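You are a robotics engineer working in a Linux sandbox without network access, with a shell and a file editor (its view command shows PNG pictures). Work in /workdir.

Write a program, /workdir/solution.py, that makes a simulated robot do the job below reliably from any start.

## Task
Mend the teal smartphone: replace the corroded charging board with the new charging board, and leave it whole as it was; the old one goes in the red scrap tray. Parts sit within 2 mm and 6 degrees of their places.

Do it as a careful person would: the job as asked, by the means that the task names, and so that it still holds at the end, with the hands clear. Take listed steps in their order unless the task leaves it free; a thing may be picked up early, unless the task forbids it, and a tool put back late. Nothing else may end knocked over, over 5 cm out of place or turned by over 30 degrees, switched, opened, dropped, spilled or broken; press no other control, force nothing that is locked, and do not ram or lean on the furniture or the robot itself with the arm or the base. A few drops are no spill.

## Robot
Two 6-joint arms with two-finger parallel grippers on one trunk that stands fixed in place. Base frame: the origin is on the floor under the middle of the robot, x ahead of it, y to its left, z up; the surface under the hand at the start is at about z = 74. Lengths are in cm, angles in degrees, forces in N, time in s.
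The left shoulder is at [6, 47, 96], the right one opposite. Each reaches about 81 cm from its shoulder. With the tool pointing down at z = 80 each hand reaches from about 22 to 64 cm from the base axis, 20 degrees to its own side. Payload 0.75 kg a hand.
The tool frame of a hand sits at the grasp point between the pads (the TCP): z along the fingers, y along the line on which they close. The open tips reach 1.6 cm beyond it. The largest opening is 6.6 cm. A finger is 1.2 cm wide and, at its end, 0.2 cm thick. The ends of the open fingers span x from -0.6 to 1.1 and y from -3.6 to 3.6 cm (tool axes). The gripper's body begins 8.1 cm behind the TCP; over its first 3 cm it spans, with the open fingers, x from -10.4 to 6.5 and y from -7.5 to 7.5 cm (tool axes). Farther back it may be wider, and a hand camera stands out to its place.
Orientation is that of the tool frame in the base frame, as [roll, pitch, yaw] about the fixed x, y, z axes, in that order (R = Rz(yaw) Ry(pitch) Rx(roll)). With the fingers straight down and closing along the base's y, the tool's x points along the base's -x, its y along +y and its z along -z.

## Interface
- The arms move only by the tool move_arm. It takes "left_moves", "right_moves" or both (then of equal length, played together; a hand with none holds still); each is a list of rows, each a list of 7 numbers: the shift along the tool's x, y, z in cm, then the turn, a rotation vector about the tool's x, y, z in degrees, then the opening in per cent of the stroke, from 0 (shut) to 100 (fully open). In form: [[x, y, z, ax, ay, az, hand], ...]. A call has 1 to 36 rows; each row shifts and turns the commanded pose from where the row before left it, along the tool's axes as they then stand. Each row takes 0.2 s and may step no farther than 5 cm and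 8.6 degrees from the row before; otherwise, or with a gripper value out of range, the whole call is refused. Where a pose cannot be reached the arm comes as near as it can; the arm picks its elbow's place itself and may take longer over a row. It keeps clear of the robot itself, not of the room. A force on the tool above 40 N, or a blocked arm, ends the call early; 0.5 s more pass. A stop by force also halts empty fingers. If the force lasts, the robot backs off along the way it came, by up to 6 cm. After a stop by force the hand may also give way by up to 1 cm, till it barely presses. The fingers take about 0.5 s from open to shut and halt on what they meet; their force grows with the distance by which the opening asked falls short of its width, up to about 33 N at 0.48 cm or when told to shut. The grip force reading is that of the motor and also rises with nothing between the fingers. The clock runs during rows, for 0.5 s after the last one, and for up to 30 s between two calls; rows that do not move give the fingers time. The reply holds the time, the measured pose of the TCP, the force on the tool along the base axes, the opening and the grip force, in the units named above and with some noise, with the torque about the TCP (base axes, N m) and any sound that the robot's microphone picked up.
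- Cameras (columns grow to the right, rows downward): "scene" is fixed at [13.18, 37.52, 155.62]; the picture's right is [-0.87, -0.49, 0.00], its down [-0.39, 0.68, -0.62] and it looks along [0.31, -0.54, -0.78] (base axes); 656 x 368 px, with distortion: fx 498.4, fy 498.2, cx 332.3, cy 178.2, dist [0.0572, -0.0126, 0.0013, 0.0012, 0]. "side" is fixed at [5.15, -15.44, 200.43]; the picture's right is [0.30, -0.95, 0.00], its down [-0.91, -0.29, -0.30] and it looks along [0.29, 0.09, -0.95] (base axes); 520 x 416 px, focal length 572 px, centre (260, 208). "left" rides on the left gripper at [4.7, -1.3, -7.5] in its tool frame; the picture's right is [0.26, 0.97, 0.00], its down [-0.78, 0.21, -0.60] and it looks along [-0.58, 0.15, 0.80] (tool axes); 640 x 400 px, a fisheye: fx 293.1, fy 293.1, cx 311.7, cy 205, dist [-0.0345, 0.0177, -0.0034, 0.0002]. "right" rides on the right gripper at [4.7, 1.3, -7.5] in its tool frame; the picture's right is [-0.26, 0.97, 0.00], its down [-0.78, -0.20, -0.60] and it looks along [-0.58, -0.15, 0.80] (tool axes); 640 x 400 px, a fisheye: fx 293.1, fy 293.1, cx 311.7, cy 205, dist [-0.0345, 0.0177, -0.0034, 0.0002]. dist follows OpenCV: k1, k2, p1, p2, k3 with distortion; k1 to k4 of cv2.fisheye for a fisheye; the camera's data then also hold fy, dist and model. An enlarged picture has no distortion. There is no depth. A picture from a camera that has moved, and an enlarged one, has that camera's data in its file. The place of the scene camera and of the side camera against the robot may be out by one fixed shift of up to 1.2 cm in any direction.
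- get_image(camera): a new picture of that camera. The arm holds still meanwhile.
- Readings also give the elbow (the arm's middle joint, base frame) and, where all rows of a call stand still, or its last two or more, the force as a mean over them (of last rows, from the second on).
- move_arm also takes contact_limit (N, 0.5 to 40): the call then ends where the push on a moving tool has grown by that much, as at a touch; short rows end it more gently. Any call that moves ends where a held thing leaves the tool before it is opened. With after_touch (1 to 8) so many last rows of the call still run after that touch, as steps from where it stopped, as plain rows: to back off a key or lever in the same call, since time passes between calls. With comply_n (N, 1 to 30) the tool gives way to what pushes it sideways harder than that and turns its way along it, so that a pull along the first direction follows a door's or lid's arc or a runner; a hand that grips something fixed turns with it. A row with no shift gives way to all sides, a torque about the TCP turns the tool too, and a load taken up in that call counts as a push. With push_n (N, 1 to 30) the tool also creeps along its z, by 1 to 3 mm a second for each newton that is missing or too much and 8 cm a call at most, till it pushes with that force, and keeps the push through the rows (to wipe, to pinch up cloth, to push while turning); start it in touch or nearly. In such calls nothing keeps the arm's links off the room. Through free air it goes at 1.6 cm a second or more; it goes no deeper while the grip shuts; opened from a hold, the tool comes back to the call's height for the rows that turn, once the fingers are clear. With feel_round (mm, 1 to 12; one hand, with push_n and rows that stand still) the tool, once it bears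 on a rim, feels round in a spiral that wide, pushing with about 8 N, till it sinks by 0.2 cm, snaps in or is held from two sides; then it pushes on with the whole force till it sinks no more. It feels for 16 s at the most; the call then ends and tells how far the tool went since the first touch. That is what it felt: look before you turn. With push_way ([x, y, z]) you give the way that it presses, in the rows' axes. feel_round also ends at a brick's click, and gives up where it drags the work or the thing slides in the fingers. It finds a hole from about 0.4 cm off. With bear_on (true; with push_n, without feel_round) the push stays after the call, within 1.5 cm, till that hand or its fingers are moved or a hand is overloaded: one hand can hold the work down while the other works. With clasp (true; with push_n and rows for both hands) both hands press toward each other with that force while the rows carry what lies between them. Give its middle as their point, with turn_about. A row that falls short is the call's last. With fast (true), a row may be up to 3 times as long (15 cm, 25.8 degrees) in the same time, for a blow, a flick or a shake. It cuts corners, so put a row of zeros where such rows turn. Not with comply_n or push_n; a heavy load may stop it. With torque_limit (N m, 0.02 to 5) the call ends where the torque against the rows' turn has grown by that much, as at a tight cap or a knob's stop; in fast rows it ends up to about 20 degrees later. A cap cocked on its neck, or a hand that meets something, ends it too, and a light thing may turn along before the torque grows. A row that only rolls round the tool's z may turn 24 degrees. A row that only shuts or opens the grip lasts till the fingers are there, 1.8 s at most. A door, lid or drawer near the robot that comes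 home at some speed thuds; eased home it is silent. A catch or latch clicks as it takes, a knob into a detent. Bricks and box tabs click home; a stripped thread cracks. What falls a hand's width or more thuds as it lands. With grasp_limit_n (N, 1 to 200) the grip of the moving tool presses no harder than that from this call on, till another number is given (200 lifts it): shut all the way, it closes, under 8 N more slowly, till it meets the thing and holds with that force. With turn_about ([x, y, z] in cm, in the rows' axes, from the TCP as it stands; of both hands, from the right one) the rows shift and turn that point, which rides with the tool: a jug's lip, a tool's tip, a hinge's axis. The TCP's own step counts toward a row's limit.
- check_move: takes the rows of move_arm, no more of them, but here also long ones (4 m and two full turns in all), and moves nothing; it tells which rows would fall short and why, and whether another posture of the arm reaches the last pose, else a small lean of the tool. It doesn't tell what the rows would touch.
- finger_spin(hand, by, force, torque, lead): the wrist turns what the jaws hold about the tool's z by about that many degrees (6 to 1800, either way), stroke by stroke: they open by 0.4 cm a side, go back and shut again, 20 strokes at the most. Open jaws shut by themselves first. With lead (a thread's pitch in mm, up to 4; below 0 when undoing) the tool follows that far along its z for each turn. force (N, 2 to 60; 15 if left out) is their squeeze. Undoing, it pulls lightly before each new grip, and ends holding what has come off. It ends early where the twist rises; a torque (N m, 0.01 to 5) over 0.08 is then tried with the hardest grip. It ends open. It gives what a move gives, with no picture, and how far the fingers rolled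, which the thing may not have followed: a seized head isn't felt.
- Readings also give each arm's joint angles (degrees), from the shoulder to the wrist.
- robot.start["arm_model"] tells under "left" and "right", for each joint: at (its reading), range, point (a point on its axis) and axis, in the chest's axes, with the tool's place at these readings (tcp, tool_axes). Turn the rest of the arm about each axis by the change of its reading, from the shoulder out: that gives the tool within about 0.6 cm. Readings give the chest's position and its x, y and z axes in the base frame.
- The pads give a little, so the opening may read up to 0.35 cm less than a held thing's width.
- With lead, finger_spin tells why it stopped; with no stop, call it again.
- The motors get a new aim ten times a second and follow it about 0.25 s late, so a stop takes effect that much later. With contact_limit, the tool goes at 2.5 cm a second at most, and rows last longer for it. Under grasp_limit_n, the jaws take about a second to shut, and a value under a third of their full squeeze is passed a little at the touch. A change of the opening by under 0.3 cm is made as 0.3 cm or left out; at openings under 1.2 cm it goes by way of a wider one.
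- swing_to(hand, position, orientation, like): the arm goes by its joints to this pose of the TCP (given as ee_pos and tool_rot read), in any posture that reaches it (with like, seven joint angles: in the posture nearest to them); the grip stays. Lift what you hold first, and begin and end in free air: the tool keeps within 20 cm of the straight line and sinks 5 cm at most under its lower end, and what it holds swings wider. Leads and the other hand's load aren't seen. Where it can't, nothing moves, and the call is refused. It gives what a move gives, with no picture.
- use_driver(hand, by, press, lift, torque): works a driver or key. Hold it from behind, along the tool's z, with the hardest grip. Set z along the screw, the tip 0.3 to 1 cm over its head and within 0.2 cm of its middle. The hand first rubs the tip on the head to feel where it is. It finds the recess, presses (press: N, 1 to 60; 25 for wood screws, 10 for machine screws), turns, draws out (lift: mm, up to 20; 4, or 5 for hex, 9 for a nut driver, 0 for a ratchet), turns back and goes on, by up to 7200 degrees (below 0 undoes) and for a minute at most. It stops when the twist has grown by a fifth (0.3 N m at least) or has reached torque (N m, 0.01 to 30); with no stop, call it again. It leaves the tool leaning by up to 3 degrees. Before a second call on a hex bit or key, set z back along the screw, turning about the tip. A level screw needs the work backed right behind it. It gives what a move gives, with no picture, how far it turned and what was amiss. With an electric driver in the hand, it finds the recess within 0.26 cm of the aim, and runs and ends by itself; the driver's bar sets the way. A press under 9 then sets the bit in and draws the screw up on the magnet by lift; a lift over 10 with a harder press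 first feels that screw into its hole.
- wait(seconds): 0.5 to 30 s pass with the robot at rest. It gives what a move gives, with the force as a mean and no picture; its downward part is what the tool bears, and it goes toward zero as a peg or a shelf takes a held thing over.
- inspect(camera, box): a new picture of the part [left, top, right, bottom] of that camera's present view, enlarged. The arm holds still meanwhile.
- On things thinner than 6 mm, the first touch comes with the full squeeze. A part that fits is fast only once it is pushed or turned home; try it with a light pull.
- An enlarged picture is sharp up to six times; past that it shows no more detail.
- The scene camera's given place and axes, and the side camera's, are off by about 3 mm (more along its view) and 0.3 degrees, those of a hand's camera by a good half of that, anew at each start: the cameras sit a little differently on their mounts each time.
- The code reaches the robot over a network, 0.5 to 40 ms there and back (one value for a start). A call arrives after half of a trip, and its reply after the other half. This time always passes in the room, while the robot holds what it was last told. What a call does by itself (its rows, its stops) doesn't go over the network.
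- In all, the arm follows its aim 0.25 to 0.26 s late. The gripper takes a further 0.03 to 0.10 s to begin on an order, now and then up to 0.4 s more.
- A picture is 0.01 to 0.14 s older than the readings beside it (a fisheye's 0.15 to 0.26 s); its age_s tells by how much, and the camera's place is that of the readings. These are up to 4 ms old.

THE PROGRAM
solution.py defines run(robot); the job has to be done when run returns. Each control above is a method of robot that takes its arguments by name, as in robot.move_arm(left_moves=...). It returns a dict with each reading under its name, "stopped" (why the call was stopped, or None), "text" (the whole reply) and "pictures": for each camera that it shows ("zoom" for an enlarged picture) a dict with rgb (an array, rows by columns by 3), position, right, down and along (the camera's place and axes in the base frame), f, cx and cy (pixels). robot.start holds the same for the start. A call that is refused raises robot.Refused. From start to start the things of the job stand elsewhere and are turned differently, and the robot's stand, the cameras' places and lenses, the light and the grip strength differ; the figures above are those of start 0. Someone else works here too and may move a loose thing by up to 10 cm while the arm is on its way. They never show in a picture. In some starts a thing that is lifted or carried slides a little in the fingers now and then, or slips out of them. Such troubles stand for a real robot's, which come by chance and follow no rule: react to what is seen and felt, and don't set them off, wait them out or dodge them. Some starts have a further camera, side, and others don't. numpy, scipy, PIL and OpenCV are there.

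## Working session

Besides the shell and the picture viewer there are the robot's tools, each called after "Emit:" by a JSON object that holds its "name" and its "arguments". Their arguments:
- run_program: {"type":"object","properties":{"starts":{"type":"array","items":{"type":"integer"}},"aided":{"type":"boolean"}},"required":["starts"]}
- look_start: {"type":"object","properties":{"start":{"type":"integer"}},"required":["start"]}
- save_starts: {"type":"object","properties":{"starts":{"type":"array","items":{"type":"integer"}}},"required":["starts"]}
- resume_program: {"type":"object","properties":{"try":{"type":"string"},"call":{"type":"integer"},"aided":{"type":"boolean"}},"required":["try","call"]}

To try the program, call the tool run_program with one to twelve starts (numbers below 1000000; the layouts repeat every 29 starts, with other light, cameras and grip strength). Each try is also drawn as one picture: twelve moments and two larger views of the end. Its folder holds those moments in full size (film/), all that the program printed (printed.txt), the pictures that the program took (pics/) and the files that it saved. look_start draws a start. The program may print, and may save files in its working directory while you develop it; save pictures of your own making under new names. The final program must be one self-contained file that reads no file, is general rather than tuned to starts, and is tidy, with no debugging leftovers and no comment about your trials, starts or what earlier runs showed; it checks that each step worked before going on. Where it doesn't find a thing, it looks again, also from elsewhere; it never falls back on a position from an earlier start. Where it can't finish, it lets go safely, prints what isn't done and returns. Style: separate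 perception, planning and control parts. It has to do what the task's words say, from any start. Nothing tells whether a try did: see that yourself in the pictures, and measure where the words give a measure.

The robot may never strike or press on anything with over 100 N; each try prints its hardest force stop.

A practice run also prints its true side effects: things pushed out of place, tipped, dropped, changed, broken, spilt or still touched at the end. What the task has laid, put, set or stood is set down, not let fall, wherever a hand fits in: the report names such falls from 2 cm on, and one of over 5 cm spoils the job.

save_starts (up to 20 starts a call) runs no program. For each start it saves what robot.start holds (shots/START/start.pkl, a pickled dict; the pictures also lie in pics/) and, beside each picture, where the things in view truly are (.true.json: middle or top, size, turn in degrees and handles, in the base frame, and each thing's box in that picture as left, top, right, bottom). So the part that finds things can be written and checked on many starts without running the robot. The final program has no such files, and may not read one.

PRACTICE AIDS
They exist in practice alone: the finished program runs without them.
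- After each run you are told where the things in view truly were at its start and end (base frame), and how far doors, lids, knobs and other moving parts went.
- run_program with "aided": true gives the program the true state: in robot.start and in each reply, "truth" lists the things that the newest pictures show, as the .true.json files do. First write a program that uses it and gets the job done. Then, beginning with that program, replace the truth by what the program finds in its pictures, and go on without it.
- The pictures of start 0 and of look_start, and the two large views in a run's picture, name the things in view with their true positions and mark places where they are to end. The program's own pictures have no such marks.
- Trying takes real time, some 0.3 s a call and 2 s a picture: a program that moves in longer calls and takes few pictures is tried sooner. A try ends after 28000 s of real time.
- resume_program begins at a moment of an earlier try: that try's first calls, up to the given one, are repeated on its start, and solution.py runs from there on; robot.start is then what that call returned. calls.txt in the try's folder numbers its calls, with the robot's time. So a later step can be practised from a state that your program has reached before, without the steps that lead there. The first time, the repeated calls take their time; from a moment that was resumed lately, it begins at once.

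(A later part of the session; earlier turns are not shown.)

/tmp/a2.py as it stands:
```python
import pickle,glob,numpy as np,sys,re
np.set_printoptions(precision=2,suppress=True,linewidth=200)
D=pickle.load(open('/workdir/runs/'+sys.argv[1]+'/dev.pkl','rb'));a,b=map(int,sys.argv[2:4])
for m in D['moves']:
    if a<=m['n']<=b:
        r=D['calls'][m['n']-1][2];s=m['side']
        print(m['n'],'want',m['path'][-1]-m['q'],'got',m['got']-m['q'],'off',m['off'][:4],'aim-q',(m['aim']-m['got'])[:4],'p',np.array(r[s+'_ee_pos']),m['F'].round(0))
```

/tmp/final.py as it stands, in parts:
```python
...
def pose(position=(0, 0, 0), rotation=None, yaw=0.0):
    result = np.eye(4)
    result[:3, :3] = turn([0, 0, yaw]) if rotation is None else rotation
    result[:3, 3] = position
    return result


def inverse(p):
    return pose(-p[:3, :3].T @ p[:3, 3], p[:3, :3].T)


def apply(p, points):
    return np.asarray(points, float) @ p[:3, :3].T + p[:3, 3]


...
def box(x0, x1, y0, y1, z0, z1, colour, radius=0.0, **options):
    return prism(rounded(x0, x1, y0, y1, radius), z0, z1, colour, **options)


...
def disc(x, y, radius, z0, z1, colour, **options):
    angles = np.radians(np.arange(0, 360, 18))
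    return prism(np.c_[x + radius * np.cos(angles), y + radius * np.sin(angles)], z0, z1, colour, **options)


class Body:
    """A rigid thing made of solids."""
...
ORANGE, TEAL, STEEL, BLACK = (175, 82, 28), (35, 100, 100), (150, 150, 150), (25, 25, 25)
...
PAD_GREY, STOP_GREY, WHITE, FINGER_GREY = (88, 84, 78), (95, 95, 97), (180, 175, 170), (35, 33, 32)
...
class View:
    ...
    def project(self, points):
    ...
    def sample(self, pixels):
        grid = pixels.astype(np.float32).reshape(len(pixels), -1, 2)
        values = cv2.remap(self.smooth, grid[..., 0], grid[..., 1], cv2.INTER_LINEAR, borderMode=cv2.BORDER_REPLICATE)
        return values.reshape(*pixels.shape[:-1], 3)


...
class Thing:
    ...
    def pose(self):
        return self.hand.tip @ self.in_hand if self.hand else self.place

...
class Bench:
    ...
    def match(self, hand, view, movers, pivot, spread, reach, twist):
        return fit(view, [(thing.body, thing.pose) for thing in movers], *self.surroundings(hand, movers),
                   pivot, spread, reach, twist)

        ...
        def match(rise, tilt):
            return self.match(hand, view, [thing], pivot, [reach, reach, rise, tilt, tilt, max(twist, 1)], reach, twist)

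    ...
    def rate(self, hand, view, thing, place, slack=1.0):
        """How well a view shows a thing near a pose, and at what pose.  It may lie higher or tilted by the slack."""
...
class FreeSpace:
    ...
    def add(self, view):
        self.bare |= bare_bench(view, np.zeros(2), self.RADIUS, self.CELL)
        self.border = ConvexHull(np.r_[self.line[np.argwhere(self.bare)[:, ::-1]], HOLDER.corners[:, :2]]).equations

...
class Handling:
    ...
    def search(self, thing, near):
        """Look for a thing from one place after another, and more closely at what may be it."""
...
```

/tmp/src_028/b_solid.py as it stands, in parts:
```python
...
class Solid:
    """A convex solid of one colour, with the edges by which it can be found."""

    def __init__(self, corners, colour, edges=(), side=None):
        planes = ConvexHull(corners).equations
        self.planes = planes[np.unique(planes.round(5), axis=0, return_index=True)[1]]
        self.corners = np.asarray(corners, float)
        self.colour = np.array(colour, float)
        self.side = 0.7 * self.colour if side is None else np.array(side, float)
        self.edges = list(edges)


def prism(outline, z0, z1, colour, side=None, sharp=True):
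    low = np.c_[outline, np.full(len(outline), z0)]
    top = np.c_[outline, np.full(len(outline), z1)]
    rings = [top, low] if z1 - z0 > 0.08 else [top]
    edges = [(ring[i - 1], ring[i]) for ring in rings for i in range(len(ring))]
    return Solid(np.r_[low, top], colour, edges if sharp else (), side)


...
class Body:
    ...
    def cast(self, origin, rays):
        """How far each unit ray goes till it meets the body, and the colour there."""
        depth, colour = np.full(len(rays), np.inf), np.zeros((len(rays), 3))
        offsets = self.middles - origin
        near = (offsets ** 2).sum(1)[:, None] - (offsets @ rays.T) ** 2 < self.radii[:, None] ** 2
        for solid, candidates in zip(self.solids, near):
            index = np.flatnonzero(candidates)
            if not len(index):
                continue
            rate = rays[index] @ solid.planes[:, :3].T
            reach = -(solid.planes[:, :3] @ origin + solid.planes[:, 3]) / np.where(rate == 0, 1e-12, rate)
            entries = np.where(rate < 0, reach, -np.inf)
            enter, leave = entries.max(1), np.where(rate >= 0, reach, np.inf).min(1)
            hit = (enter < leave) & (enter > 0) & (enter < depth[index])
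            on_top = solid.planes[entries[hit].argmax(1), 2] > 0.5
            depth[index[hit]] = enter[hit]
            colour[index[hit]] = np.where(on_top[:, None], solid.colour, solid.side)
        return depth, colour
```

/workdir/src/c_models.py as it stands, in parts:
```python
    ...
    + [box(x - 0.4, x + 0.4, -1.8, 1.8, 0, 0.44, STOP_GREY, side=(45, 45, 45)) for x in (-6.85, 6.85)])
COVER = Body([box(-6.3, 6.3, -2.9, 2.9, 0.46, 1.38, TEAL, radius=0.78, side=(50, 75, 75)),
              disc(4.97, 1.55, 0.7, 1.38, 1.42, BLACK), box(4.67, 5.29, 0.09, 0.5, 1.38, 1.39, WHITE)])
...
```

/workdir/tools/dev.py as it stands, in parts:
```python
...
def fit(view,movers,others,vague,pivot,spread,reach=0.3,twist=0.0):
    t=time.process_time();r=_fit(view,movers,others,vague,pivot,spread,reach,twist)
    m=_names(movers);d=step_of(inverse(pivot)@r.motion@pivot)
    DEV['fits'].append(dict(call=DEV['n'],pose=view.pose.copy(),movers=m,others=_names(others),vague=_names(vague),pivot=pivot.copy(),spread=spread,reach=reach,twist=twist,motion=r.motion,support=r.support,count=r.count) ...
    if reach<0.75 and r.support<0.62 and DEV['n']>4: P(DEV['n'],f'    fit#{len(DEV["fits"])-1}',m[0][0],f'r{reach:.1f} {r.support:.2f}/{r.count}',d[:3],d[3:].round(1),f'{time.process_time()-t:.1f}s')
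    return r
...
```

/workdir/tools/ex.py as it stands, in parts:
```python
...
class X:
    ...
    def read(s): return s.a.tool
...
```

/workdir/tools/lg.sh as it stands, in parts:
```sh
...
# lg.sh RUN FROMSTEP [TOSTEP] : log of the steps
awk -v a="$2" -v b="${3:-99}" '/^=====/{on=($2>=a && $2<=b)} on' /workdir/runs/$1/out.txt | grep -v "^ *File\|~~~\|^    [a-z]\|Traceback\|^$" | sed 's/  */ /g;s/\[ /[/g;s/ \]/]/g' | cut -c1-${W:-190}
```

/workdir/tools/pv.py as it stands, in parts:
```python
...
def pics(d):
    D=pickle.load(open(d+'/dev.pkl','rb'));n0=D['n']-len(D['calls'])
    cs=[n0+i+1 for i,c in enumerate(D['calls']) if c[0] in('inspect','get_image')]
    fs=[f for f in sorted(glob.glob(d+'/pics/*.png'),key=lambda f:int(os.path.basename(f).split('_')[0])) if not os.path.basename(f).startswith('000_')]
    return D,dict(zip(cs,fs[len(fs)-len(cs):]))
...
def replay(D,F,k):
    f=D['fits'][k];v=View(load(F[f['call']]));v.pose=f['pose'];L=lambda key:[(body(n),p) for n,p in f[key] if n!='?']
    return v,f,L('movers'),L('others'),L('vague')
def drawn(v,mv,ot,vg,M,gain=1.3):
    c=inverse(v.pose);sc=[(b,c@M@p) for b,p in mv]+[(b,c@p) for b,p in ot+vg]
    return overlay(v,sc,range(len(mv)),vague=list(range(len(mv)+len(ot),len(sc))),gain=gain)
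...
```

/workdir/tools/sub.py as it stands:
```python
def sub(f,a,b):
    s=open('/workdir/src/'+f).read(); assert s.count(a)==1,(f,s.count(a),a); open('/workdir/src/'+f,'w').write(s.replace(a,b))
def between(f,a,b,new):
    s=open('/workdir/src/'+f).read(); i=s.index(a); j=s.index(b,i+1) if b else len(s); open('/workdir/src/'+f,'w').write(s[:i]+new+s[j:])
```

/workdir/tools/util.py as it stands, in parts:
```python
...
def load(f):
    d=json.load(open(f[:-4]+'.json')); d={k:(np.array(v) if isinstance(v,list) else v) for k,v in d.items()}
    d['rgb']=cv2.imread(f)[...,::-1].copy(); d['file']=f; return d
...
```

View /workdir/view/a.png

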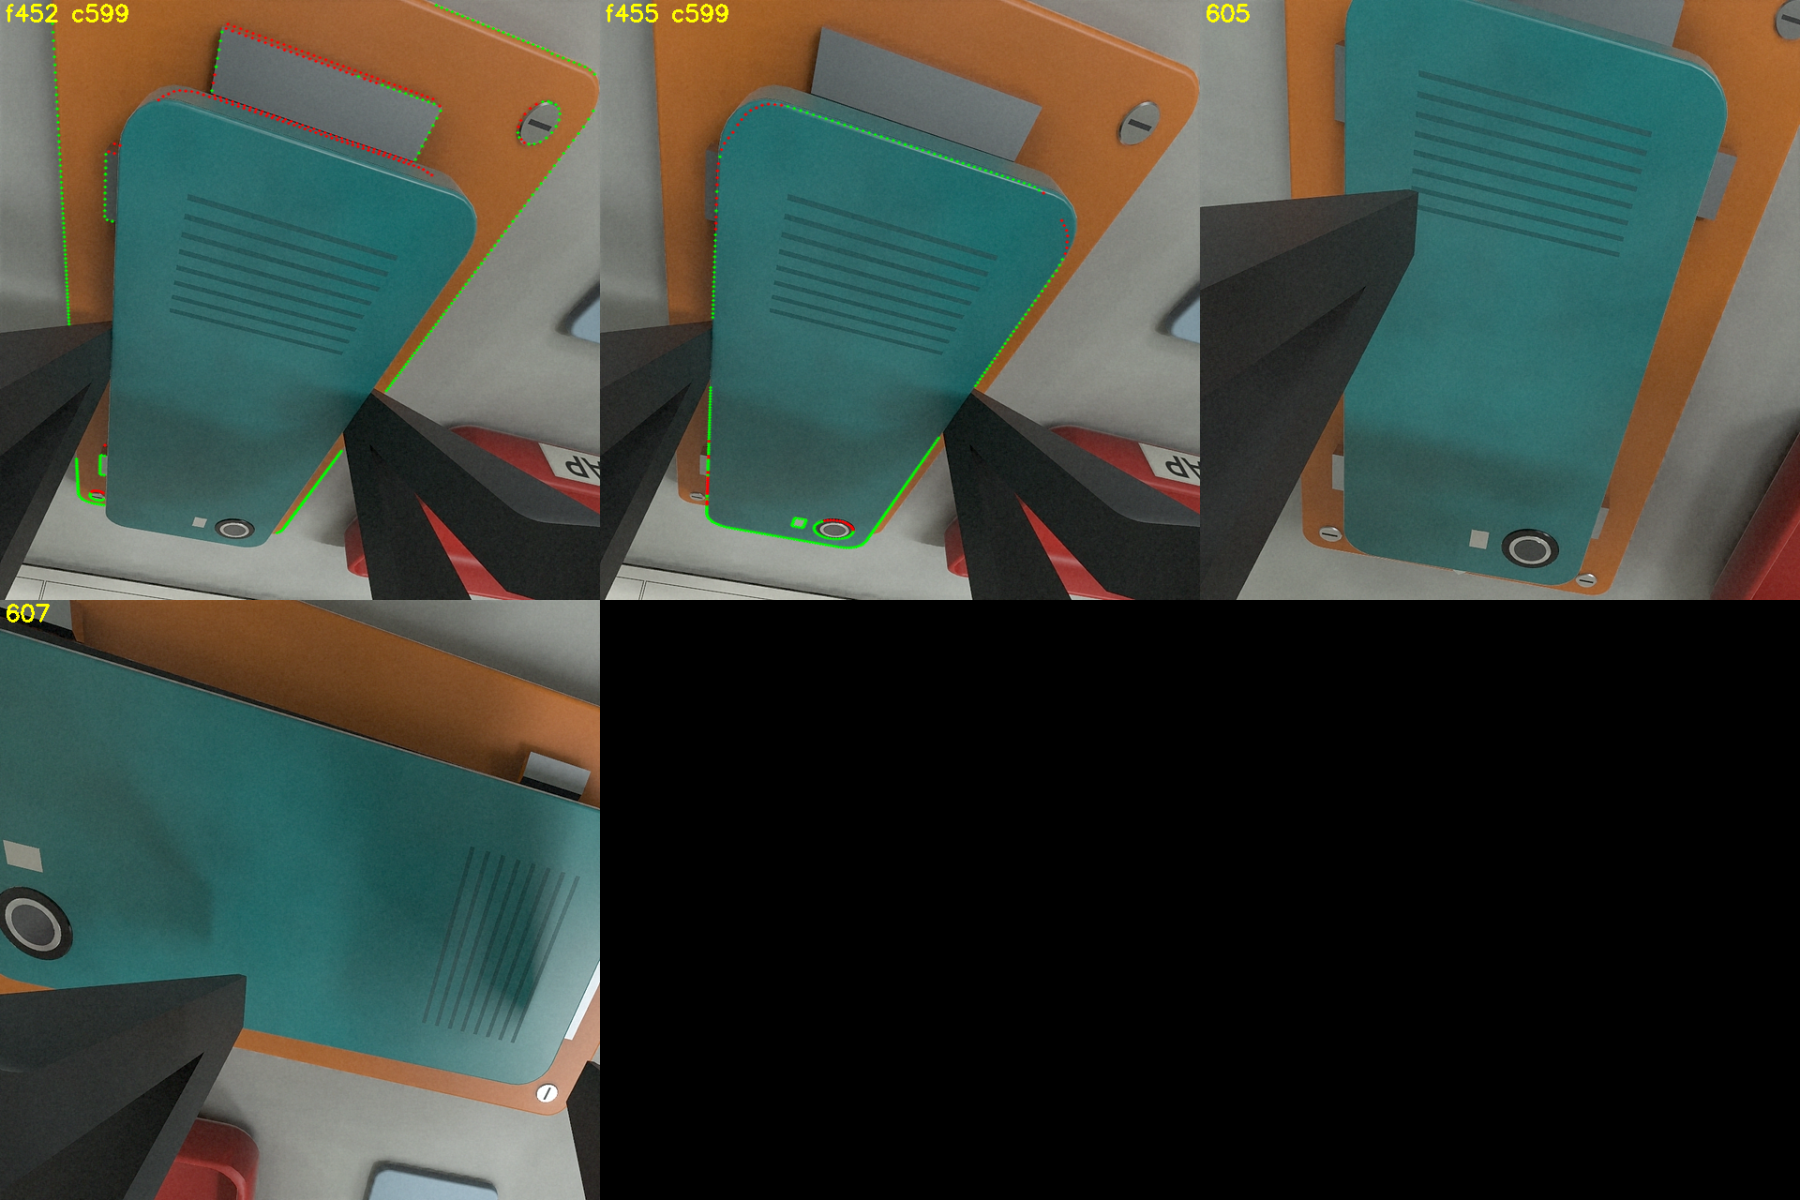

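```bash
cd /workdir; cat tools/dv.py | head -60; cat > /tmp/a3.py <<'E'
import sys;sys.argv=sys.argv[:1]
exec(open('/workdir/tools/pv.py').read())
D,F=pics('/workdir/runs/031_start2')
ims=[]
for k in (453,455):
    v,f,mv,ot,vg=replay(D,F,k);im=drawn(v,mv,ot,vg,f['motion']);print(im.shape);ims.append(im[:im.shape[0]*2//5])
cv2.imwrite('/workdir/view/a.png',cv2.resize(np.concatenate(ims,0),None,fx=1.5,fy=1.5))
E
python3 /tmp/a3.py
```

```text
import sys,glob,os,json,pickle
sys.path.insert(0,'/workdir/tools')
from util import load,last,mont
for f in sorted(glob.glob('/workdir/src/[a-y]_*.py')): exec(compile(open(f).read(),f,'exec'))
np.set_printoptions(precision=3,suppress=True,linewidth=200)
def overlay(view,scene,targets,vague=(),gain=1.0,scale=1.0):
    im=(255*(view.rgb[...,::-1]/255.)**(1/gain)).astype(np.uint8).copy()
    if scale!=1: im=cv2.resize(im,None,fx=scale,fy=scale,interpolation=cv2.INTER_CUBIC)
    e=Edges(view,scene,targets,np.eye(4),0.05,limit=4000,vague=vague)
    if e.count:
        pl,s=e.nearest(np.zeros(e.count),1.0)
        for p,a,b in zip(e.pixels,pl,s):
            cv2.circle(im,tuple(int(round(x)) for x in ((p+0.5)*scale-0.5)*16),16,(0,255,0) if abs(a)<1.5 and b>0.3 else (0,0,255),-1,cv2.LINE_AA,4)
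    return im
def top(view,frame,z,xr,yr,s=60,grid=1.0,gain=1.0):
    xs=np.arange(xr[0],xr[1],1/s);ys=np.arange(yr[1],yr[0],-1/s)
    X,Y=np.meshgrid(xs,ys);P=np.stack([X,Y,np.full_like(X,z)],-1)
    u=view.project(apply(frame,P)).astype(np.float32)
    im=cv2.remap(view.rgb,u[...,0],u[...,1],cv2.INTER_CUBIC)[...,::-1].copy()
    if gain!=1: im=(255*(im/255.)**(1/gain)).astype(np.uint8)
    if grid:
        o=im.copy()
        gx=np.arange(np.ceil(xr[0]/grid)*grid,xr[1],grid);gy=np.arange(np.ceil(yr[0]/grid)*grid,yr[1],grid)
        for x in gx: k=int(round((x-xr[0])*s)); cv2.line(o,(k,0),(k,im.shape[0]),(0,255,255),1)
        for y in gy: k=int(round((yr[1]-y)*s)); cv2.line(o,(0,k),(im.shape[1],k),(0,255,255),1)
        im=cv2.addWeighted(im,0.75,o,0.25,0)
        for x in gx: cv2.putText(im,f'{x:.3g}' if abs(x)>1e-6 else '0',(int(round((x-xr[0])*s))+1,10),0,0.38,(0,255,255))
        for y in gy: cv2.putText(im,f'{y:.3g}' if abs(y)>1e-6 else '0',(0,int(round((yr[1]-y)*s))-2),0,0.38,(0,255,255))
    return im
def mount0(side):
    s=1 if side=='right' else -1
    R=np.c_[[-0.2555*s,0.9668,0],[-0.776,-0.205*s,-0.5965],[-0.5765,-0.1525*s,0.8026]]
    return pose([4.7,1.3*s,-7.5],Rotation.from_matrix(R).as_matrix())
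def fing(mount,gap): return [(FINGERS[s],inverse(mount)@pose([0,s*gap/2,0])) for s in(-1,1)]
def resample(body,like,spacing):
    out=[np.zeros((0,3))]
    for s,t in zip(body.solids,like.solids):
        for (a,b),(c,d) in zip(s.edges,t.edges):
            n=max(1,int(np.linalg.norm(d-c)/spacing)); out.append(a+np.outer((np.arange(n)+0.5)/n,b-a))
    return np.concatenate(out)
class Lite:
    def __init__(s,solids): s.solids=solids
def adjust(build,P,sig,groups,windows=(4,3,2,1.5,1.2,1.0),spacing=0.1,verbose=True,pose_spread=(1,1,1,5,5,5)):
    """build(P)->dict name->solids.  groups: dicts views, frame, movers [(name,pose)], others, vague, (spread,prior)"""
    P=dict(P);P0=dict(P);names=[n for n in P if sig.get(n,sig.get('*',0))>0];n=len(names)
    for g in groups: g.setdefault('prior',g['frame'].copy())
    for w in windows:
        B={k:Body(v,spacing) for k,v in build(P).items()}
        D={k:np.zeros((len(b.points),3,n)) for k,b in B.items()}
        for i,nm in enumerate(names):
            Q=dict(P);Q[nm]+=1e-3
            for k,v in build(Q).items(): D[k][:,:,i]=(resample(Lite(v),B[k],spacing)-B[k].points)*1e3
        N=n+6*len(groups);H=np.zeros((N,N));b=np.zeros(N);tot=fnd=0;rs=[]
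        for i,nm in enumerate(names): k=1/sig.get(nm,sig.get('*'))**2;H[i,i]+=k;b[i]+=k*(P0[nm]-P[nm])
        for gi,g in enumerate(groups):
            ix=np.r_[np.arange(n),n+6*gi+np.arange(6)];k=1/np.array(g.get('spread',pose_spread),float)**2
            H[ix[n:],ix[n:]]+=k;b[ix[n:]]-=k*step_of(inverse(g['prior'])@g['frame'])
            for vi,v in enumerate(g['views']):
                mv=g['movers'][vi] if isinstance(g['movers'],dict) else g['movers']
                vague=g.get('vague',[]);scene=[(B[m],g['frame']@p) for m,p in mv]+g.get('others',[])+vague
(640, 640, 3)
(640, 640, 3)
```

View /workdir/view/a.png

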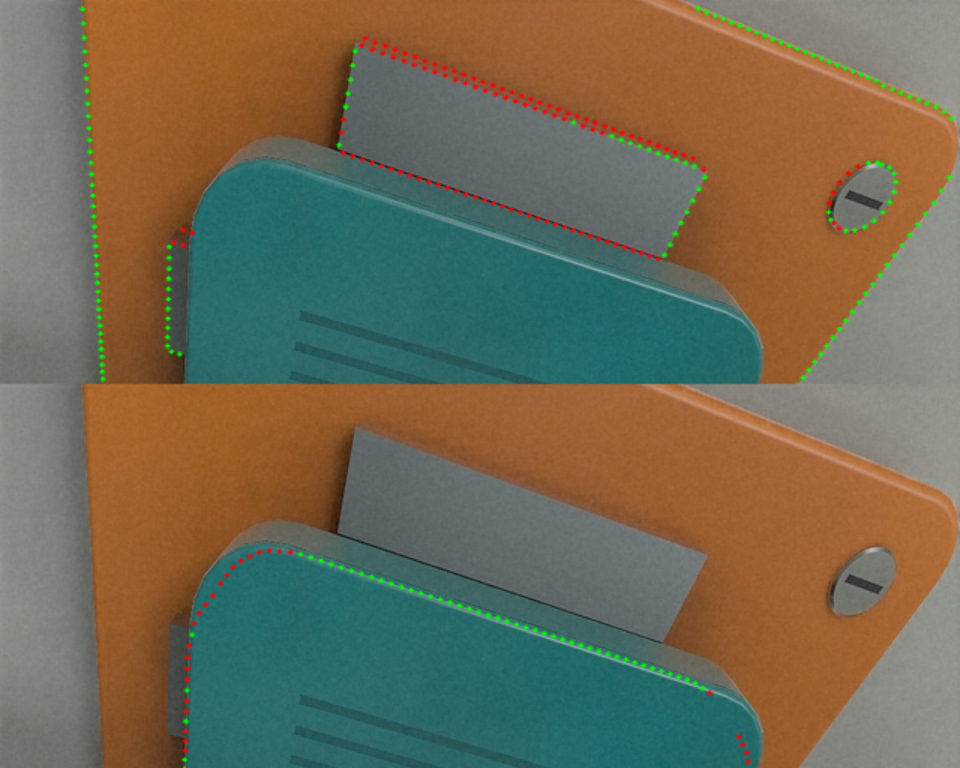

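```bash
cd /workdir; cat > /tmp/a4.py <<'E'
import sys;sys.argv=sys.argv[:1]
exec(open('/workdir/tools/pv.py').read())
ims=[]
for d in sorted(glob.glob('/workdir/runs/0[23][5-91]_*'))[::-1]:
    if not os.path.exists(d+'/dev.pkl'): continue
    L=[l for l in open(d+'/out.txt') if ' seat back cover' in l]
    if not L: continue
    D,F=pics(d);n=int(L[min(2,len(L)-1)].split()[0])
    ks=[k for k,f in enumerate(D['fits']) if f['call']==n and f['movers'][0][0]=='COVER']
    if not ks or n not in F: continue
    v,f,mv,ot,vg=replay(D,F,ks[-1]);im=drawn(v,mv,ot,vg,f['motion'],gain=1.0);P=f['motion']@mv[0][1]
    px=lambda p:v.project(apply(inverse(v.pose),np.array([p],float)))
    c=px(apply(P,[-6.3,0,1]))[0].astype(int)
    col=[v.sample(px(q))[0].round() for q in (apply(P,[-6.3,0,0.9]),apply(P,[-5.9,0,1.38]),[-7.0,0,0.44])]
    t=[x for x in D['calls'][n-(D['n']-len(D['calls']))-1][2].get('truth',[]) if 'cover' in x['name']]
    print(d[-11:],v.pose[:3,3].round(1),*col,'meas',apply(P,[0,0,0.92]).round(2),'true',t and (np.array(t[0]['centre'])-D['origin']).round(1))
    im=np.pad(im,((200,200),(250,250),(0,0)))[c[1]+200-100:c[1]+200+80,c[0]+250-225:c[0]+250+225]
    cv2.putText(im,d[-11:],(5,15),0,0.5,(0,255,255));ims.append(im)
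    if len(ims)==12: break
ims+=[ims[0]*0]*(-len(ims)%3)
cv2.imwrite('/workdir/view/a.png',np.concatenate([np.concatenate(ims[i:i+3],1) for i in range(0,len(ims),3)],0))
E
python3 /tmp/a4.py
```

```text
031_start20 [-5.7  1.2  9.8] [ 58. 118. 120.] [ 33. 105. 108.] [139. 142. 146.] meas [0.02 0.01 1.27] true [0.  0.  1.3]
/031_start2 [-8.2 -1.6  9.1] [21. 83. 83.] [22. 79. 80.] [81. 89. 89.] meas [ 0.02 -0.19  1.44] true [-0.2 -0.2  1.5]
031_start15 [-5.7  1.2  9.8] [ 43.  99. 104.] [27. 89. 94.] [110. 116. 125.] meas [0.05 0.   1.41] true [0.  0.  1.4]
031_start14 [-6.1 -1.2 10.4] [ 69. 134. 139.] [ 40. 137. 143.] [131. 146. 153.] meas [-0.01  0.01  1.32] true [0.  0.  1.3]
031_start13 [-7.4 -1.1  9.2] [55. 74. 73.] [21. 80. 83.] [86. 89. 90.] meas [-0.05  0.01  1.33] true [0.  0.  1.3]
031_start12 [-7.6 -1.2  9.4] [ 36. 100.  95.] [32. 97. 93.] [118. 112. 107.] meas [-0.07 -0.01  1.31] true [-0.2  0.   1.4]
/029_start9 [-7.2  1.2  9. ] [61. 92. 89.] [25. 95. 94.] [92. 97. 98.] meas [-0.06 -0.03  1.24] true [0.  0.  1.3]
/029_start6 [-7.2 -1.3  9.7] [56. 78. 77.] [21. 79. 79.] [89. 88. 88.] meas [-0.02  0.01  1.4 ] true [0.  0.  1.4]
/029_start0 [-7.1  1.2  9.4] [34. 99. 97.] [25. 94. 91.] [88. 90. 88.] meas [-0.02 -0.01  1.25] true [-0.1  0.   1.3]
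/028_start7 [-6.1  1.2 10.2] [ 67. 113. 116.] [ 28. 108. 113.] [107. 119. 124.] meas [ 0.04 -0.02  1.26] true [0.1 0.  1.3]
```

View /workdir/view/a.png

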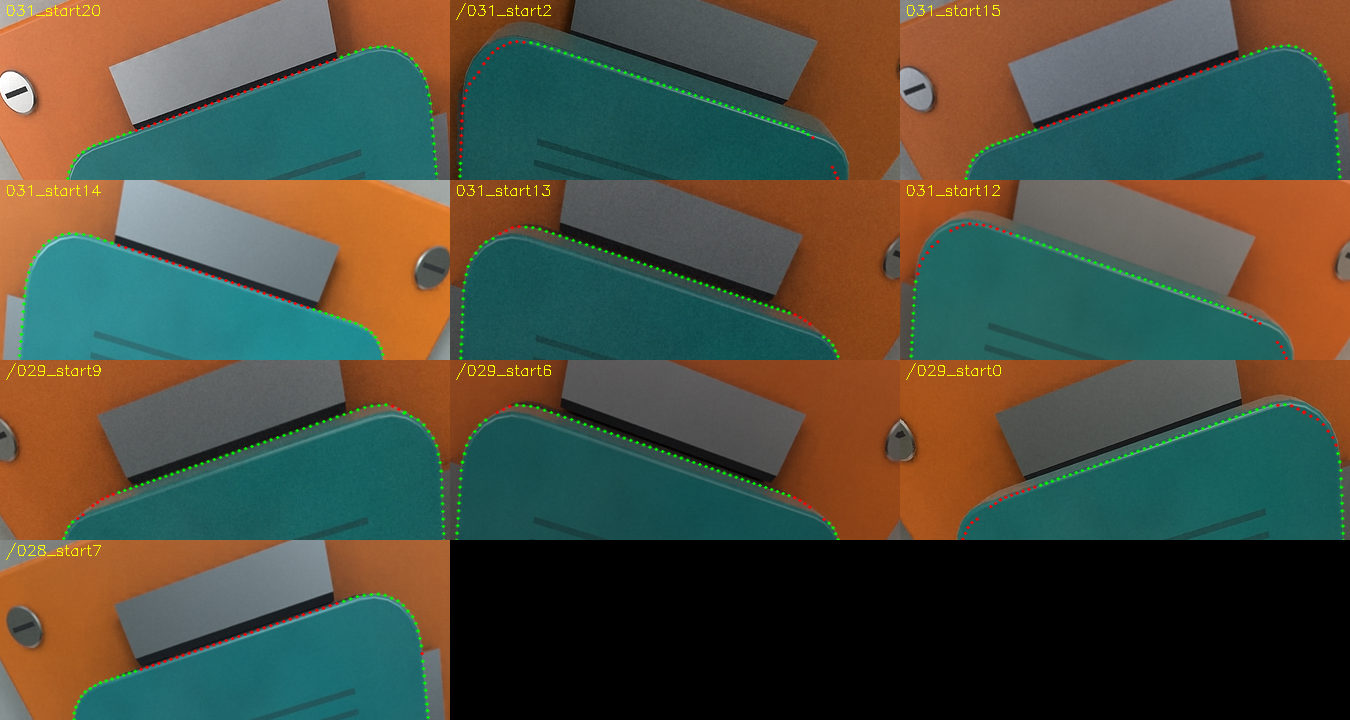

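```bash
cd /workdir; cat > /tmp/a5.py <<'E'
import sys;sys.argv=sys.argv[:1]
exec(open('/workdir/tools/pv.py').read())
def cover(side): return Body([box(-6.3, 6.3, -2.9, 2.9, 0.46, 1.38, TEAL, radius=0.78, side=side),
              disc(4.97, 1.55, 0.7, 1.38, 1.42, BLACK), box(4.67, 5.29, 0.09, 0.5, 1.38, 1.39, WHITE)])
V=[cover(s) for s in ((50,75,75),(75,88,88),(85,90,90),(80,80,80))]
R={}
for d in sorted(glob.glob('/workdir/runs/0[23][5-91]_*'))[::-1]:
    if not os.path.exists(d+'/dev.pkl'): continue
    L=[l for l in open(d+'/out.txt') if ' seat back cover' in l]
    if not L: continue
    D,F=pics(d);ns=[int(l.split()[0]) for l in L];n0=D['n']-len(D['calls']);out=[[] for _ in V];other=[[] for _ in V];done=set()
    for k,f in enumerate(D['fits']):
        if f['movers'][0][0]!='COVER' or f['call'] not in F or f['call'] in done or f['support']<0.4: continue
        done.add(f['call'])
        v,f,mv,ot,vg=replay(D,F,k)
        t=[x for x in D['calls'][f['call']-n0-1][2].get('truth',[]) if 'cover' in x['name']]
        if not t: continue
        tr=np.array(t[0]['centre'])-D['origin']
        for i,b in enumerate(V):
            r=fit(v,[(b,mv[0][1])],ot,vg,f['pivot'],f['spread'],f['reach'],f['twist'])
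            e=apply(r.motion@mv[0][1],[0,0,0.92])-tr
            if f['call'] in ns: out[i].append((e[0],r.support))
            else: other[i].append(r.support)
    print(d[-11:],' | '.join(' '.join('%+.2f'%a for a,_ in o[:4])+' s%.2f o%.2f'%(np.mean([s for _,s in o]),np.min(q) if q else 0) for o,q in zip(out,other)))
E
python3 /tmp/a5.py
```

```text
031_start20 +0.00 +0.02 +0.02 s0.91 o0.91 | +0.00 +0.02 +0.02 s0.91 o0.91 | +0.00 +0.02 +0.02 s0.91 o0.91 | +0.00 +0.02 +0.02 s0.91 o0.91
/031_start2 +0.38 +0.20 +0.22 +0.17 s0.87 o0.75 | +0.36 +0.20 +0.22 +0.17 s0.81 o0.69 | +0.36 +0.20 +0.22 +0.17 s0.81 o0.69 | +0.36 +0.20 +0.22 +0.17 s0.81 o0.68
031_start15 +0.02 -0.03 +0.05 s0.91 o0.81 | +0.02 -0.03 +0.05 s0.91 o0.81 | +0.02 -0.03 +0.05 s0.91 o0.81 | +0.02 -0.03 +0.05 s0.91 o0.81
031_start14 +0.02 -0.04 -0.01 s0.87 o0.72 | +0.02 -0.04 -0.01 s0.87 o0.72 | +0.02 -0.04 -0.01 s0.87 o0.72 | +0.02 -0.04 -0.01 s0.87 o0.72
031_start13 -0.03 +0.01 -0.05 s0.97 o0.43 | -0.03 +0.02 -0.05 s0.98 o0.34 | -0.03 +0.01 -0.05 s0.99 o0.32 | -0.03 +0.02 -0.05 s0.98 o0.33
031_start12 +0.11 +0.12 +0.13 +0.17 s0.88 o0.54 | +0.07 +0.05 +0.13 +0.17 s0.79 o0.67 | +0.07 +0.05 +0.13 +0.17 s0.79 o0.67 | +0.08 +0.05 +0.13 +0.17 s0.78 o0.63
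/029_start9 -0.02 -0.02 -0.06 +0.05 s0.95 o0.90 | -0.00 -0.02 -0.06 +0.04 s0.94 o0.87 | -0.00 -0.02 -0.06 +0.04 s0.93 o0.87 | -0.00 -0.02 -0.06 +0.04 s0.93 o0.87
/029_start6 +0.00 +0.01 -0.02 -0.00 s0.97 o0.84 | +0.00 +0.01 -0.02 -0.00 s0.97 o0.75 | +0.00 +0.01 -0.02 -0.00 s0.97 o0.74 | +0.00 +0.01 -0.02 -0.00 s0.96 o0.72
/029_start0 +0.10 +0.05 +0.08 s0.91 o0.65 | +0.06 +0.05 +0.08 s0.80 o0.69 | +0.06 +0.05 +0.08 s0.80 o0.69 | +0.10 +0.05 +0.08 s0.80 o0.69
/028_start7 -0.05 +0.01 -0.06 s0.93 o0.69 | -0.05 +0.01 -0.06 s0.93 o0.69 | -0.05 +0.01 -0.06 s0.93 o0.69 | -0.05 +0.01 -0.06 s0.93 o0.69
```

```bash
cd /workdir; cat > /tmp/a5.py <<'E'
import sys;sys.argv=sys.argv[:1]
exec(open('/workdir/tools/pv.py').read())
def cover(side): return Body([box(-6.3, 6.3, -2.9, 2.9, 0.46, 1.38, TEAL, radius=0.78, side=side),
              disc(4.97, 1.55, 0.7, 1.38, 1.42, BLACK), box(4.67, 5.29, 0.09, 0.5, 1.38, 1.39, WHITE)])
V=[cover(s) for s in ((50,75,75),(75,88,88),(90,95,95))]
for d in sorted(glob.glob('/workdir/runs/0[23][5-91]_*'))[::-1]:
    if not os.path.exists(d+'/dev.pkl'): continue
    L=[l for l in open(d+'/out.txt') if ' seat back cover' in l]
    if not L: continue
    D,F=pics(d);ns=[int(l.split()[0]) for l in L][:3];n0=D['n']-len(D['calls']);out=[[] for _ in V];done=set()
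    for k,f in enumerate(D['fits']):
        if f['movers'][0][0]!='COVER' or f['call'] not in ns or f['call'] in done: continue
        done.add(f['call'])
        v,f,mv,ot,vg=replay(D,F,k)
        t=[x for x in D['calls'][f['call']-n0-1][2].get('truth',[]) if 'cover' in x['name']]
        tr=np.array(t[0]['centre'])-D['origin']
        for i,b in enumerate(V):
          for dx in (-0.2,0.2):
            P=f['motion']@mv[0][1];P=pose([tr[0]-apply(P,[0,0,0.92])[0]+dx,0,0])@P
            r=fit(v,[(b,P)],ot,vg,P@pose(b.middle),[0.4,0.4,0.04,1.2,1.2,4],0.4,4)
            e=apply(r.motion@P,[0,0,0.92])-tr
            out[i].append((e[0],r.support))
    print(d[-11:],' | '.join(' '.join('%+.2f'%a for a,_ in o)+' s%.2f'%(np.mean([s for _,s in o])) for o in out))
E
python3 /tmp/a5.py
```

```text
031_start20 +0.00 +0.00 +0.02 +0.02 +0.02 +0.02 s0.92 | +0.00 +0.00 +0.02 +0.02 +0.02 +0.02 s0.92 | +0.00 +0.00 +0.02 +0.02 +0.02 +0.02 s0.92
/031_start2 +0.13 +0.36 -0.02 +0.19 -0.01 +0.21 s0.86 | +0.20 +0.13 +0.04 +0.20 +0.06 -0.02 s0.83 | +0.20 +0.13 +0.04 +0.04 -0.02 -0.02 s0.84
031_start15 +0.02 +0.00 -0.03 -0.03 +0.05 +0.05 s0.92 | +0.02 +0.00 -0.03 -0.03 +0.05 +0.05 s0.92 | +0.02 +0.00 -0.03 -0.03 +0.05 +0.05 s0.92
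031_start14 +0.02 +0.02 -0.04 -0.04 -0.01 -0.01 s0.87 | +0.02 +0.02 -0.04 -0.04 -0.01 -0.01 s0.87 | +0.02 +0.02 -0.04 -0.04 -0.01 -0.01 s0.87
031_start13 -0.03 -0.03 -0.14 +0.01 -0.05 -0.05 s0.95 | -0.03 -0.03 +0.01 +0.01 -0.05 -0.05 s0.98 | -0.03 -0.03 +0.01 +0.01 +0.02 -0.05 s0.96
031_start12 +0.18 +0.11 +0.12 +0.12 +0.13 +0.13 s0.86 | +0.07 +0.07 +0.05 +0.05 +0.06 +0.06 s0.81 | +0.07 +0.07 +0.05 -0.03 +0.06 +0.06 s0.83
/029_start9 -0.02 -0.02 -0.02 -0.02 -0.19 -0.06 s0.95 | -0.00 -0.00 -0.02 +0.06 -0.06 -0.06 s0.94 | -0.00 -0.00 -0.02 +0.06 +0.02 -0.06 s0.92
/029_start6 +0.00 +0.00 +0.01 +0.01 -0.02 -0.02 s0.97 | +0.00 +0.00 +0.01 +0.01 -0.02 -0.02 s0.96 | +0.00 +0.00 +0.01 +0.01 -0.02 -0.02 s0.96
/029_start0 +0.09 -0.01 +0.05 -0.06 +0.08 +0.08 s0.91 | +0.06 -0.01 +0.02 -0.05 -0.02 -0.02 s0.87 | +0.06 -0.01 +0.02 -0.05 -0.02 -0.02 s0.88
/028_start7 -0.05 -0.05 +0.01 +0.01 -0.06 -0.06 s0.93 | -0.05 -0.05 +0.01 +0.01 -0.06 -0.06 s0.93 | -0.05 -0.05 +0.01 +0.01 -0.06 -0.06 s0.93
```

```bash
cd /workdir; cp -r src /tmp/src_031; cat > /tmp/e4.py <<'E'
exec(open('/workdir/tools/sub.py').read())
sub('b_solid.py','''    """A convex solid of one colour, with the edges by which it can be found."""

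    def __init__(self, corners, colour, edges=(), side=None):''','''    """A convex solid with the edges by which it can be found.  Glossy sides turn grey when seen at a slant."""

    def __init__(self, corners, colour, edges=(), side=None, gloss=0.0):''')
sub('b_solid.py','''        self.edges = list(edges)
''','''        self.edges, self.gloss = list(edges), gloss
''')
sub('b_solid.py','def prism(outline, z0, z1, colour, side=None, sharp=True):','def prism(outline, z0, z1, colour, sharp=True, **options):')
sub('b_solid.py','edges if sharp else (), side)','edges if sharp else (), **options)')
sub('b_solid.py','''            on_top = solid.planes[entries[hit].argmax(1), 2] > 0.5
            depth[index[hit]] = enter[hit]
            colour[index[hit]] = np.where(on_top[:, None], solid.colour, solid.side)
''','''            face = entries[hit].argmax(1)
            side = solid.side + solid.gloss * (1 + rate[hit, face, None]) ** 2 * (125 - solid.side)
            depth[index[hit]] = enter[hit]
            colour[index[hit]] = np.where(solid.planes[face, 2:3] > 0.5, solid.colour, side)
''')
sub('c_models.py','radius=0.78, side=(50, 75, 75)),','radius=0.78, side=(40, 70, 70), gloss=1.0),')
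E
python3 /tmp/e4.py; sed -i 's/^V=.*/V=[cover((50,75,75)),COVER]/' /tmp/a5.py; python3 /tmp/a5.py; ls /tmp/*.py | tail -40
```

```text
031_start20 +0.00 +0.00 +0.02 +0.02 +0.02 +0.02 s0.92 | +0.00 +0.00 +0.02 +0.02 +0.02 +0.02 s0.92
/031_start2 +0.13 +0.36 -0.02 +0.19 -0.01 +0.21 s0.86 | +0.17 +0.13 +0.01 +0.01 +0.03 -0.02 s0.85
031_start15 +0.02 +0.00 -0.03 -0.03 +0.05 +0.05 s0.92 | +0.02 +0.00 -0.03 -0.03 +0.05 +0.05 s0.92
031_start14 +0.02 +0.02 -0.04 -0.04 -0.01 -0.01 s0.87 | +0.02 +0.02 -0.04 -0.04 -0.01 -0.01 s0.87
031_start13 -0.03 -0.03 -0.14 +0.01 -0.05 -0.05 s0.95 | -0.03 -0.03 +0.06 +0.01 -0.00 -0.00 s0.92
031_start12 +0.18 +0.11 +0.12 +0.12 +0.13 +0.13 s0.86 | +0.05 +0.05 +0.02 +0.02 +0.04 +0.04 s0.83
/029_start9 -0.02 -0.02 -0.02 -0.02 -0.19 -0.06 s0.95 | +0.04 -0.01 -0.02 +0.03 -0.01 -0.01 s0.88
/029_start6 +0.00 +0.00 +0.01 +0.01 -0.02 -0.02 s0.97 | +0.05 +0.05 +0.06 +0.01 +0.03 +0.03 s0.88
/029_start0 +0.09 -0.01 +0.05 -0.06 +0.08 +0.08 s0.91 | +0.03 -0.02 -0.01 -0.06 +0.02 +0.02 s0.87
/028_start7 -0.05 -0.05 +0.01 +0.01 -0.06 -0.06 s0.93 | -0.05 -0.05 +0.01 +0.01 -0.06 -0.06 s0.93
/tmp/a.py
/tmp/a1.py
/tmp/a2.py
/tmp/a3.py
/tmp/a4.py
/tmp/a5.py
/tmp/a6.py
/tmp/a7.py
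/tmp/b.py
/tmp/ba1.py
/tmp/ba2.py
/tmp/c1.py
/tmp/c2.py
/tmp/c3.py
/tmp/c4.py
/tmp/c5.py
/tmp/e1.py
/tmp/e2.py
/tmp/e3.py
/tmp/e4.py
/tmp/fh.py
/tmp/final.py
/tmp/g1.py
/tmp/g2.py
/tmp/p.py
/tmp/p2.py
/tmp/p5.py
/tmp/q.py
/tmp/t1.py
/tmp/t2.py
/tmp/t3.py
/tmp/t4.py
/tmp/v1.py
/tmp/v2.py
/tmp/v3.py
/tmp/v4.py
/tmp/x1.py
```

```bash
cd /workdir; python3 /tmp/a2.py 031_start2 461 476 | cut -c1-200; python3 - <<'E'
import pickle,numpy as np
D=pickle.load(open('/workdir/runs/031_start2/dev.pkl','rb'))
for n in range(469,478):
    c=D['calls'][n-1];t=[x for x in c[2].get('truth',[]) if 'coil' in x['name']]
    print(n,c[0],c[2].get('time_s'),c[2].get('left_ee_pos'),c[2].get('left_finger_gap'),c[2].get('left_force'),[(x['centre'],x['yaw'],x['tilt']) for x in t], c[1].get('grasp_limit_n'))
E
```

```text
461 want [-0.02 -0.   -0.1  -0.05  0.13 -0.04] got [-0.02  0.04 -0.98 -0.39  0.6  -0.02] off [0. 0. 0. 0.] aim-q [-0.05 -1.06  0.76  0.28] p [40.76  1.37 80.51] [ 1. -1.  0.]
462 want [  5.47   2.47  -3.69 -20.56  -2.05 -79.83] got [  5.48   2.72  -3.9  -20.65  -1.82 -79.93] off [0. 0. 0. 0.] aim-q [0.16 0.14 0.24 0.  ] p [43.05  0.07 81.06] [-13.  22.   2.]
464 want [-0.15 -1.76  7.07 -0.22 -8.15  2.46] got [-0.18 -1.44  6.39 -0.58 -7.84  2.26] off [-0.   -0.13  0.1   0.04] aim-q [-0.13 -2.71  0.95  0.33] p [43.14 -0.03 79.34] [ 18. -29.  -7.]
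465 want [ 0.02  0.11  0.19  0.45 -0.01  0.07] got [-0.03 -0.07  0.38  0.04 -0.2   0.25] off [ 0.01 -0.29  0.44  0.22] aim-q [ 0.1  -0.04  0.39  0.71] p [43.09  0.06 79.21] [  6. -10.   4.]
466 want [ 0.04  0.05  0.08  0.39 -0.09 -0.09] got [ 0.02 -0.02  0.06 -0.01 -0.03  0.03] off [ 0.04 -0.19  0.34  0.43] aim-q [ 0.13 -0.51  0.48  0.9 ] p [43.07  0.06 79.2 ] [0. 2. 2.]
467 want [ 0.03  0.05  0.07  0.37 -0.1  -0.09] got [-0.02 -0.01 -0.04  0.93  0.07 -0.26] off [ 0.05 -0.16  0.36  0.62] aim-q [ 0.15 -0.47  0.53  0.14] p [42.84 -0.04 79.13] [-10.  15.   1.]
469 want [-0.    0.59  0.46 -0.38 -1.07  0.24] got [ 0.05  0.79  0.43 -0.38 -0.96  0.61] off [ 0.08 -0.12  0.41  0.34] aim-q [0.02 0.1  0.6  0.26] p [42.79  0.05 78.15] [-8. 15.  4.]
470 want [ 0.02 -0.13 -0.02 -0.23 -0.06 -0.21] got [-0.05 -0.06  0.35 -0.1  -0.21 -0.47] off [ 0.05 -0.22  0.43  0.34] aim-q [ 0.14 -2.28  0.05  0.14] p [42.8   0.16 78.04] [ 2. -3. -8.]
471 want [ 0.05 -0.19 -0.12 -0.11 -0.09  0.29] got [ 0.03 -0.04 -0.03 -0.14 -0.14  0.16] off [ 0.08 -0.26  0.24  0.28] aim-q [ 0.16 -2.57  0.05  0.24] p [42.85  0.09 78.12] [ 1.  0. -8.]
473 want [ 0.01 -0.16 -0.07 -0.01  0.02  0.29] got [-0.   -0.19 -0.03 -0.09 -0.03  0.53] off [ 0.09 -0.33  0.2   0.29] aim-q [ 0.13 -2.42  0.1   0.37] p [42.92  0.03 78.34] [ 5. -9. -8.]
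469 move_arm 522.9 [42.79, 0.05, 78.15] 5.84 [-8.2, 14.8, 3.8] [([43.0, 0.3, 76.4], -90.0, 4)] None
470 move_arm 524.0 [42.8, 0.16, 78.04] 5.84 [2.0, -2.8, -7.9] [([43.0, 0.3, 76.4], -90.0, 4)] None
471 move_arm 525.1 [42.85, 0.09, 78.12] 5.84 [0.6, 0.2, -8.1] [([43.0, 0.3, 76.4], -90.0, 4)] None
472 inspect None None None None [([43.0, 0.3, 76.4], -90.0, 4)] None
473 move_arm 526.7 [42.92, 0.03, 78.34] 5.84 [5.4, -9.3, -7.8] [([43.0, 0.3, 76.4], -90.0, 4)] None
474 inspect None None None None [([43.0, 0.3, 76.4], -90.0, 4)] None
475 move_arm 530.8 [43.03, -0.1, 78.88] 0.0 [-4.0, 7.0, -6.4] [([43.0, -2.2, 76.1], -90.0, 11)] 12
476 move_arm 532.1 [43.06, -0.13, 78.94] 5.52 [8.4, -12.6, -4.9] [([43.1, -3.9, 75.4], -90.0, 28)] 200
477 move_arm 533.5 [43.11, -0.01, 79.91] 5.52 [-1.8, 2.0, -8.8] [([43.1, -3.9, 75.4], -90.0, 28)] None
```

```bash
cd /workdir; cat > /tmp/a6.py <<'E'
import glob,re,numpy as np,sys
np.set_printoptions(precision=2,suppress=True,linewidth=200)
rows=[]
for d in sorted(sum([glob.glob('/workdir/runs/%s_*'%r) for r in sys.argv[1:]],[])):
    L=open(d+'/out.txt').read().split('\n');last=None
    for l in L:
        v=lambda s:np.array(re.search(r'\[(.*?)\]',s).group(1).split(),float)
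        if re.match(r'\d+ pick .* 0\.0 \[',l): last=l
        elif re.match(r'\d+ touch',l): last=None
        elif re.match(r'\d+ grip ',l) and last:
            rows.append((re.match(r'\d+ pick (.*) 0\.0 \[',last).group(1),v(last),v(l),float(re.search(r'off \[\s*(\S+)',last).group(1))));last=None
for n in sorted({r[0] for r in rows}):
    R=[r for r in rows if r[0]==n];a=np.array([r[1] for r in R]);b=np.array([r[2] for r in R])
    print(n,len(R),'before',a[:,2],'\n   after',b[:,2],'\n   off',np.array([r[3] for r in R]))
E
python3 /tmp/a6.py 029 031
```

```text
back cover 16 before [-0.06 -0.01 -0.07  0.04 -0.14 -0.06 -0.01 -0.02  0.04  0.04 -0.04 -0.06 -0.01 -0.01  0.05 -0.02] 
   after [-0.06 -0.13 -0.03  0.02 -0.29 -0.06  0.   -0.28  0.03 -0.01  0.16 -0.07  0.03 -0.02 -0.01 -0.07] 
   off [ 0.1 -1.1  0.1 -1.9 -1.3 -0.4 -0.3 -2.5 -2.1 -1.9  0.2 -1.7 -0.6 -0.1 -1.5 -1.8]
battery 14 before [ 0.06  0.01  0.03 -0.02 -0.06  0.03  0.23 -0.07  0.06 -0.06  0.03  0.04 -0.01 -0.04] 
   after [ 0.06 -0.03 -0.07 -0.08 -0.03 -0.   -0.03 -0.05 -0.06 -0.08  0.07  0.05  0.05 -0.15] 
   off [ 0.1 -2.1 -2.2 -2.   0.3 -1.3 -1.7 -0.4 -1.8 -0.4  0.  -1.3  0.4 -2.3]
charging coil 15 before [ 0.06 -0.05 -0.07  0.02  0.07 -0.05  0.06  0.03 -0.01 -0.01  0.01 -0.05 -0.03 -0.08  0.01] 
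   after [-0.1  -0.13 -0.02  0.02  0.   -0.04 -0.04 -0.02  0.02 -0.15 -0.01 -0.2  -0.59  0.03 -0.1 ] 
   off [-2.3 -1.5 -0.4 -0.3 -1.4 -2.  -0.8 -1.3  0.3 -1.7 -2.5 -0.1 -2.4 -0.2 -1.6]
connector guard 13 before [-0.01 -0.03 -0.06 -0.04  0.03 -0.03  0.03 -0.07 -0.   -0.03 -0.01 -0.05  0.03] 
   after [ 0.04 -0.01  0.   -0.03  0.08  0.01  0.07 -0.1   0.04 -0.01  0.01 -0.04  0.06] 
   off [ 0.3 -0.3 -0.2  0.4  0.3 -0.1  0.2 -0.9 -0.9  0.1  0.4  0.2  0.6]
corroded board 11 before [-0.   -0.02 -0.02  0.    0.04  0.02  0.03 -0.02 -0.01  0.03  0.01] 
   after [-0.1   0.02  0.01 -0.11 -0.01 -0.03  0.06  0.04  0.06  0.03  0.01] 
   off [-2.   0.   0.1  0.  -2.   0.   0.8  0.3  0.6  0.3 -0. ]
link cable 19 before [ 0.02  0.03  0.01  0.01 -0.46 -0.04 -0.04  0.04  0.02 -0.02  0.03 -0.06  0.    0.04  0.05  0.02  0.06 -0.04  0.05] 
   after [-0.06 -0.02  0.02 -0.07 -0.56 -0.05  0.01 -0.01 -0.01 -0.04  0.01 -0.   -0.01 -0.03  0.01 -0.05  0.05  0.16  0.03] 
   off [-1.   0.6  0.4 -1.4  2.1 -0.7 -0.5 -1.3 -0.  -0.7 -0.2 -0.  -0.  -1.9  0.1 -1.3  0.4  0.3 -0.2]
loudspeaker 14 before [ 0.02 -0.06 -0.04 -0.03 -0.06 -0.03 -0.04  0.02 -0.05 -0.01 -0.05 -0.02 -0.06  0.01] 
   after [-0.   -0.06 -0.02 -0.06 -0.11 -0.07 -0.13  0.03 -0.05  0.02 -0.03  0.09 -0.04 -0.01] 
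   off [-0.4  0.1 -1.   0.5 -0.1 -0.7 -1.9 -0.4 -0.5  0.2 -0.5  0.3 -0.7 -0.7]
```

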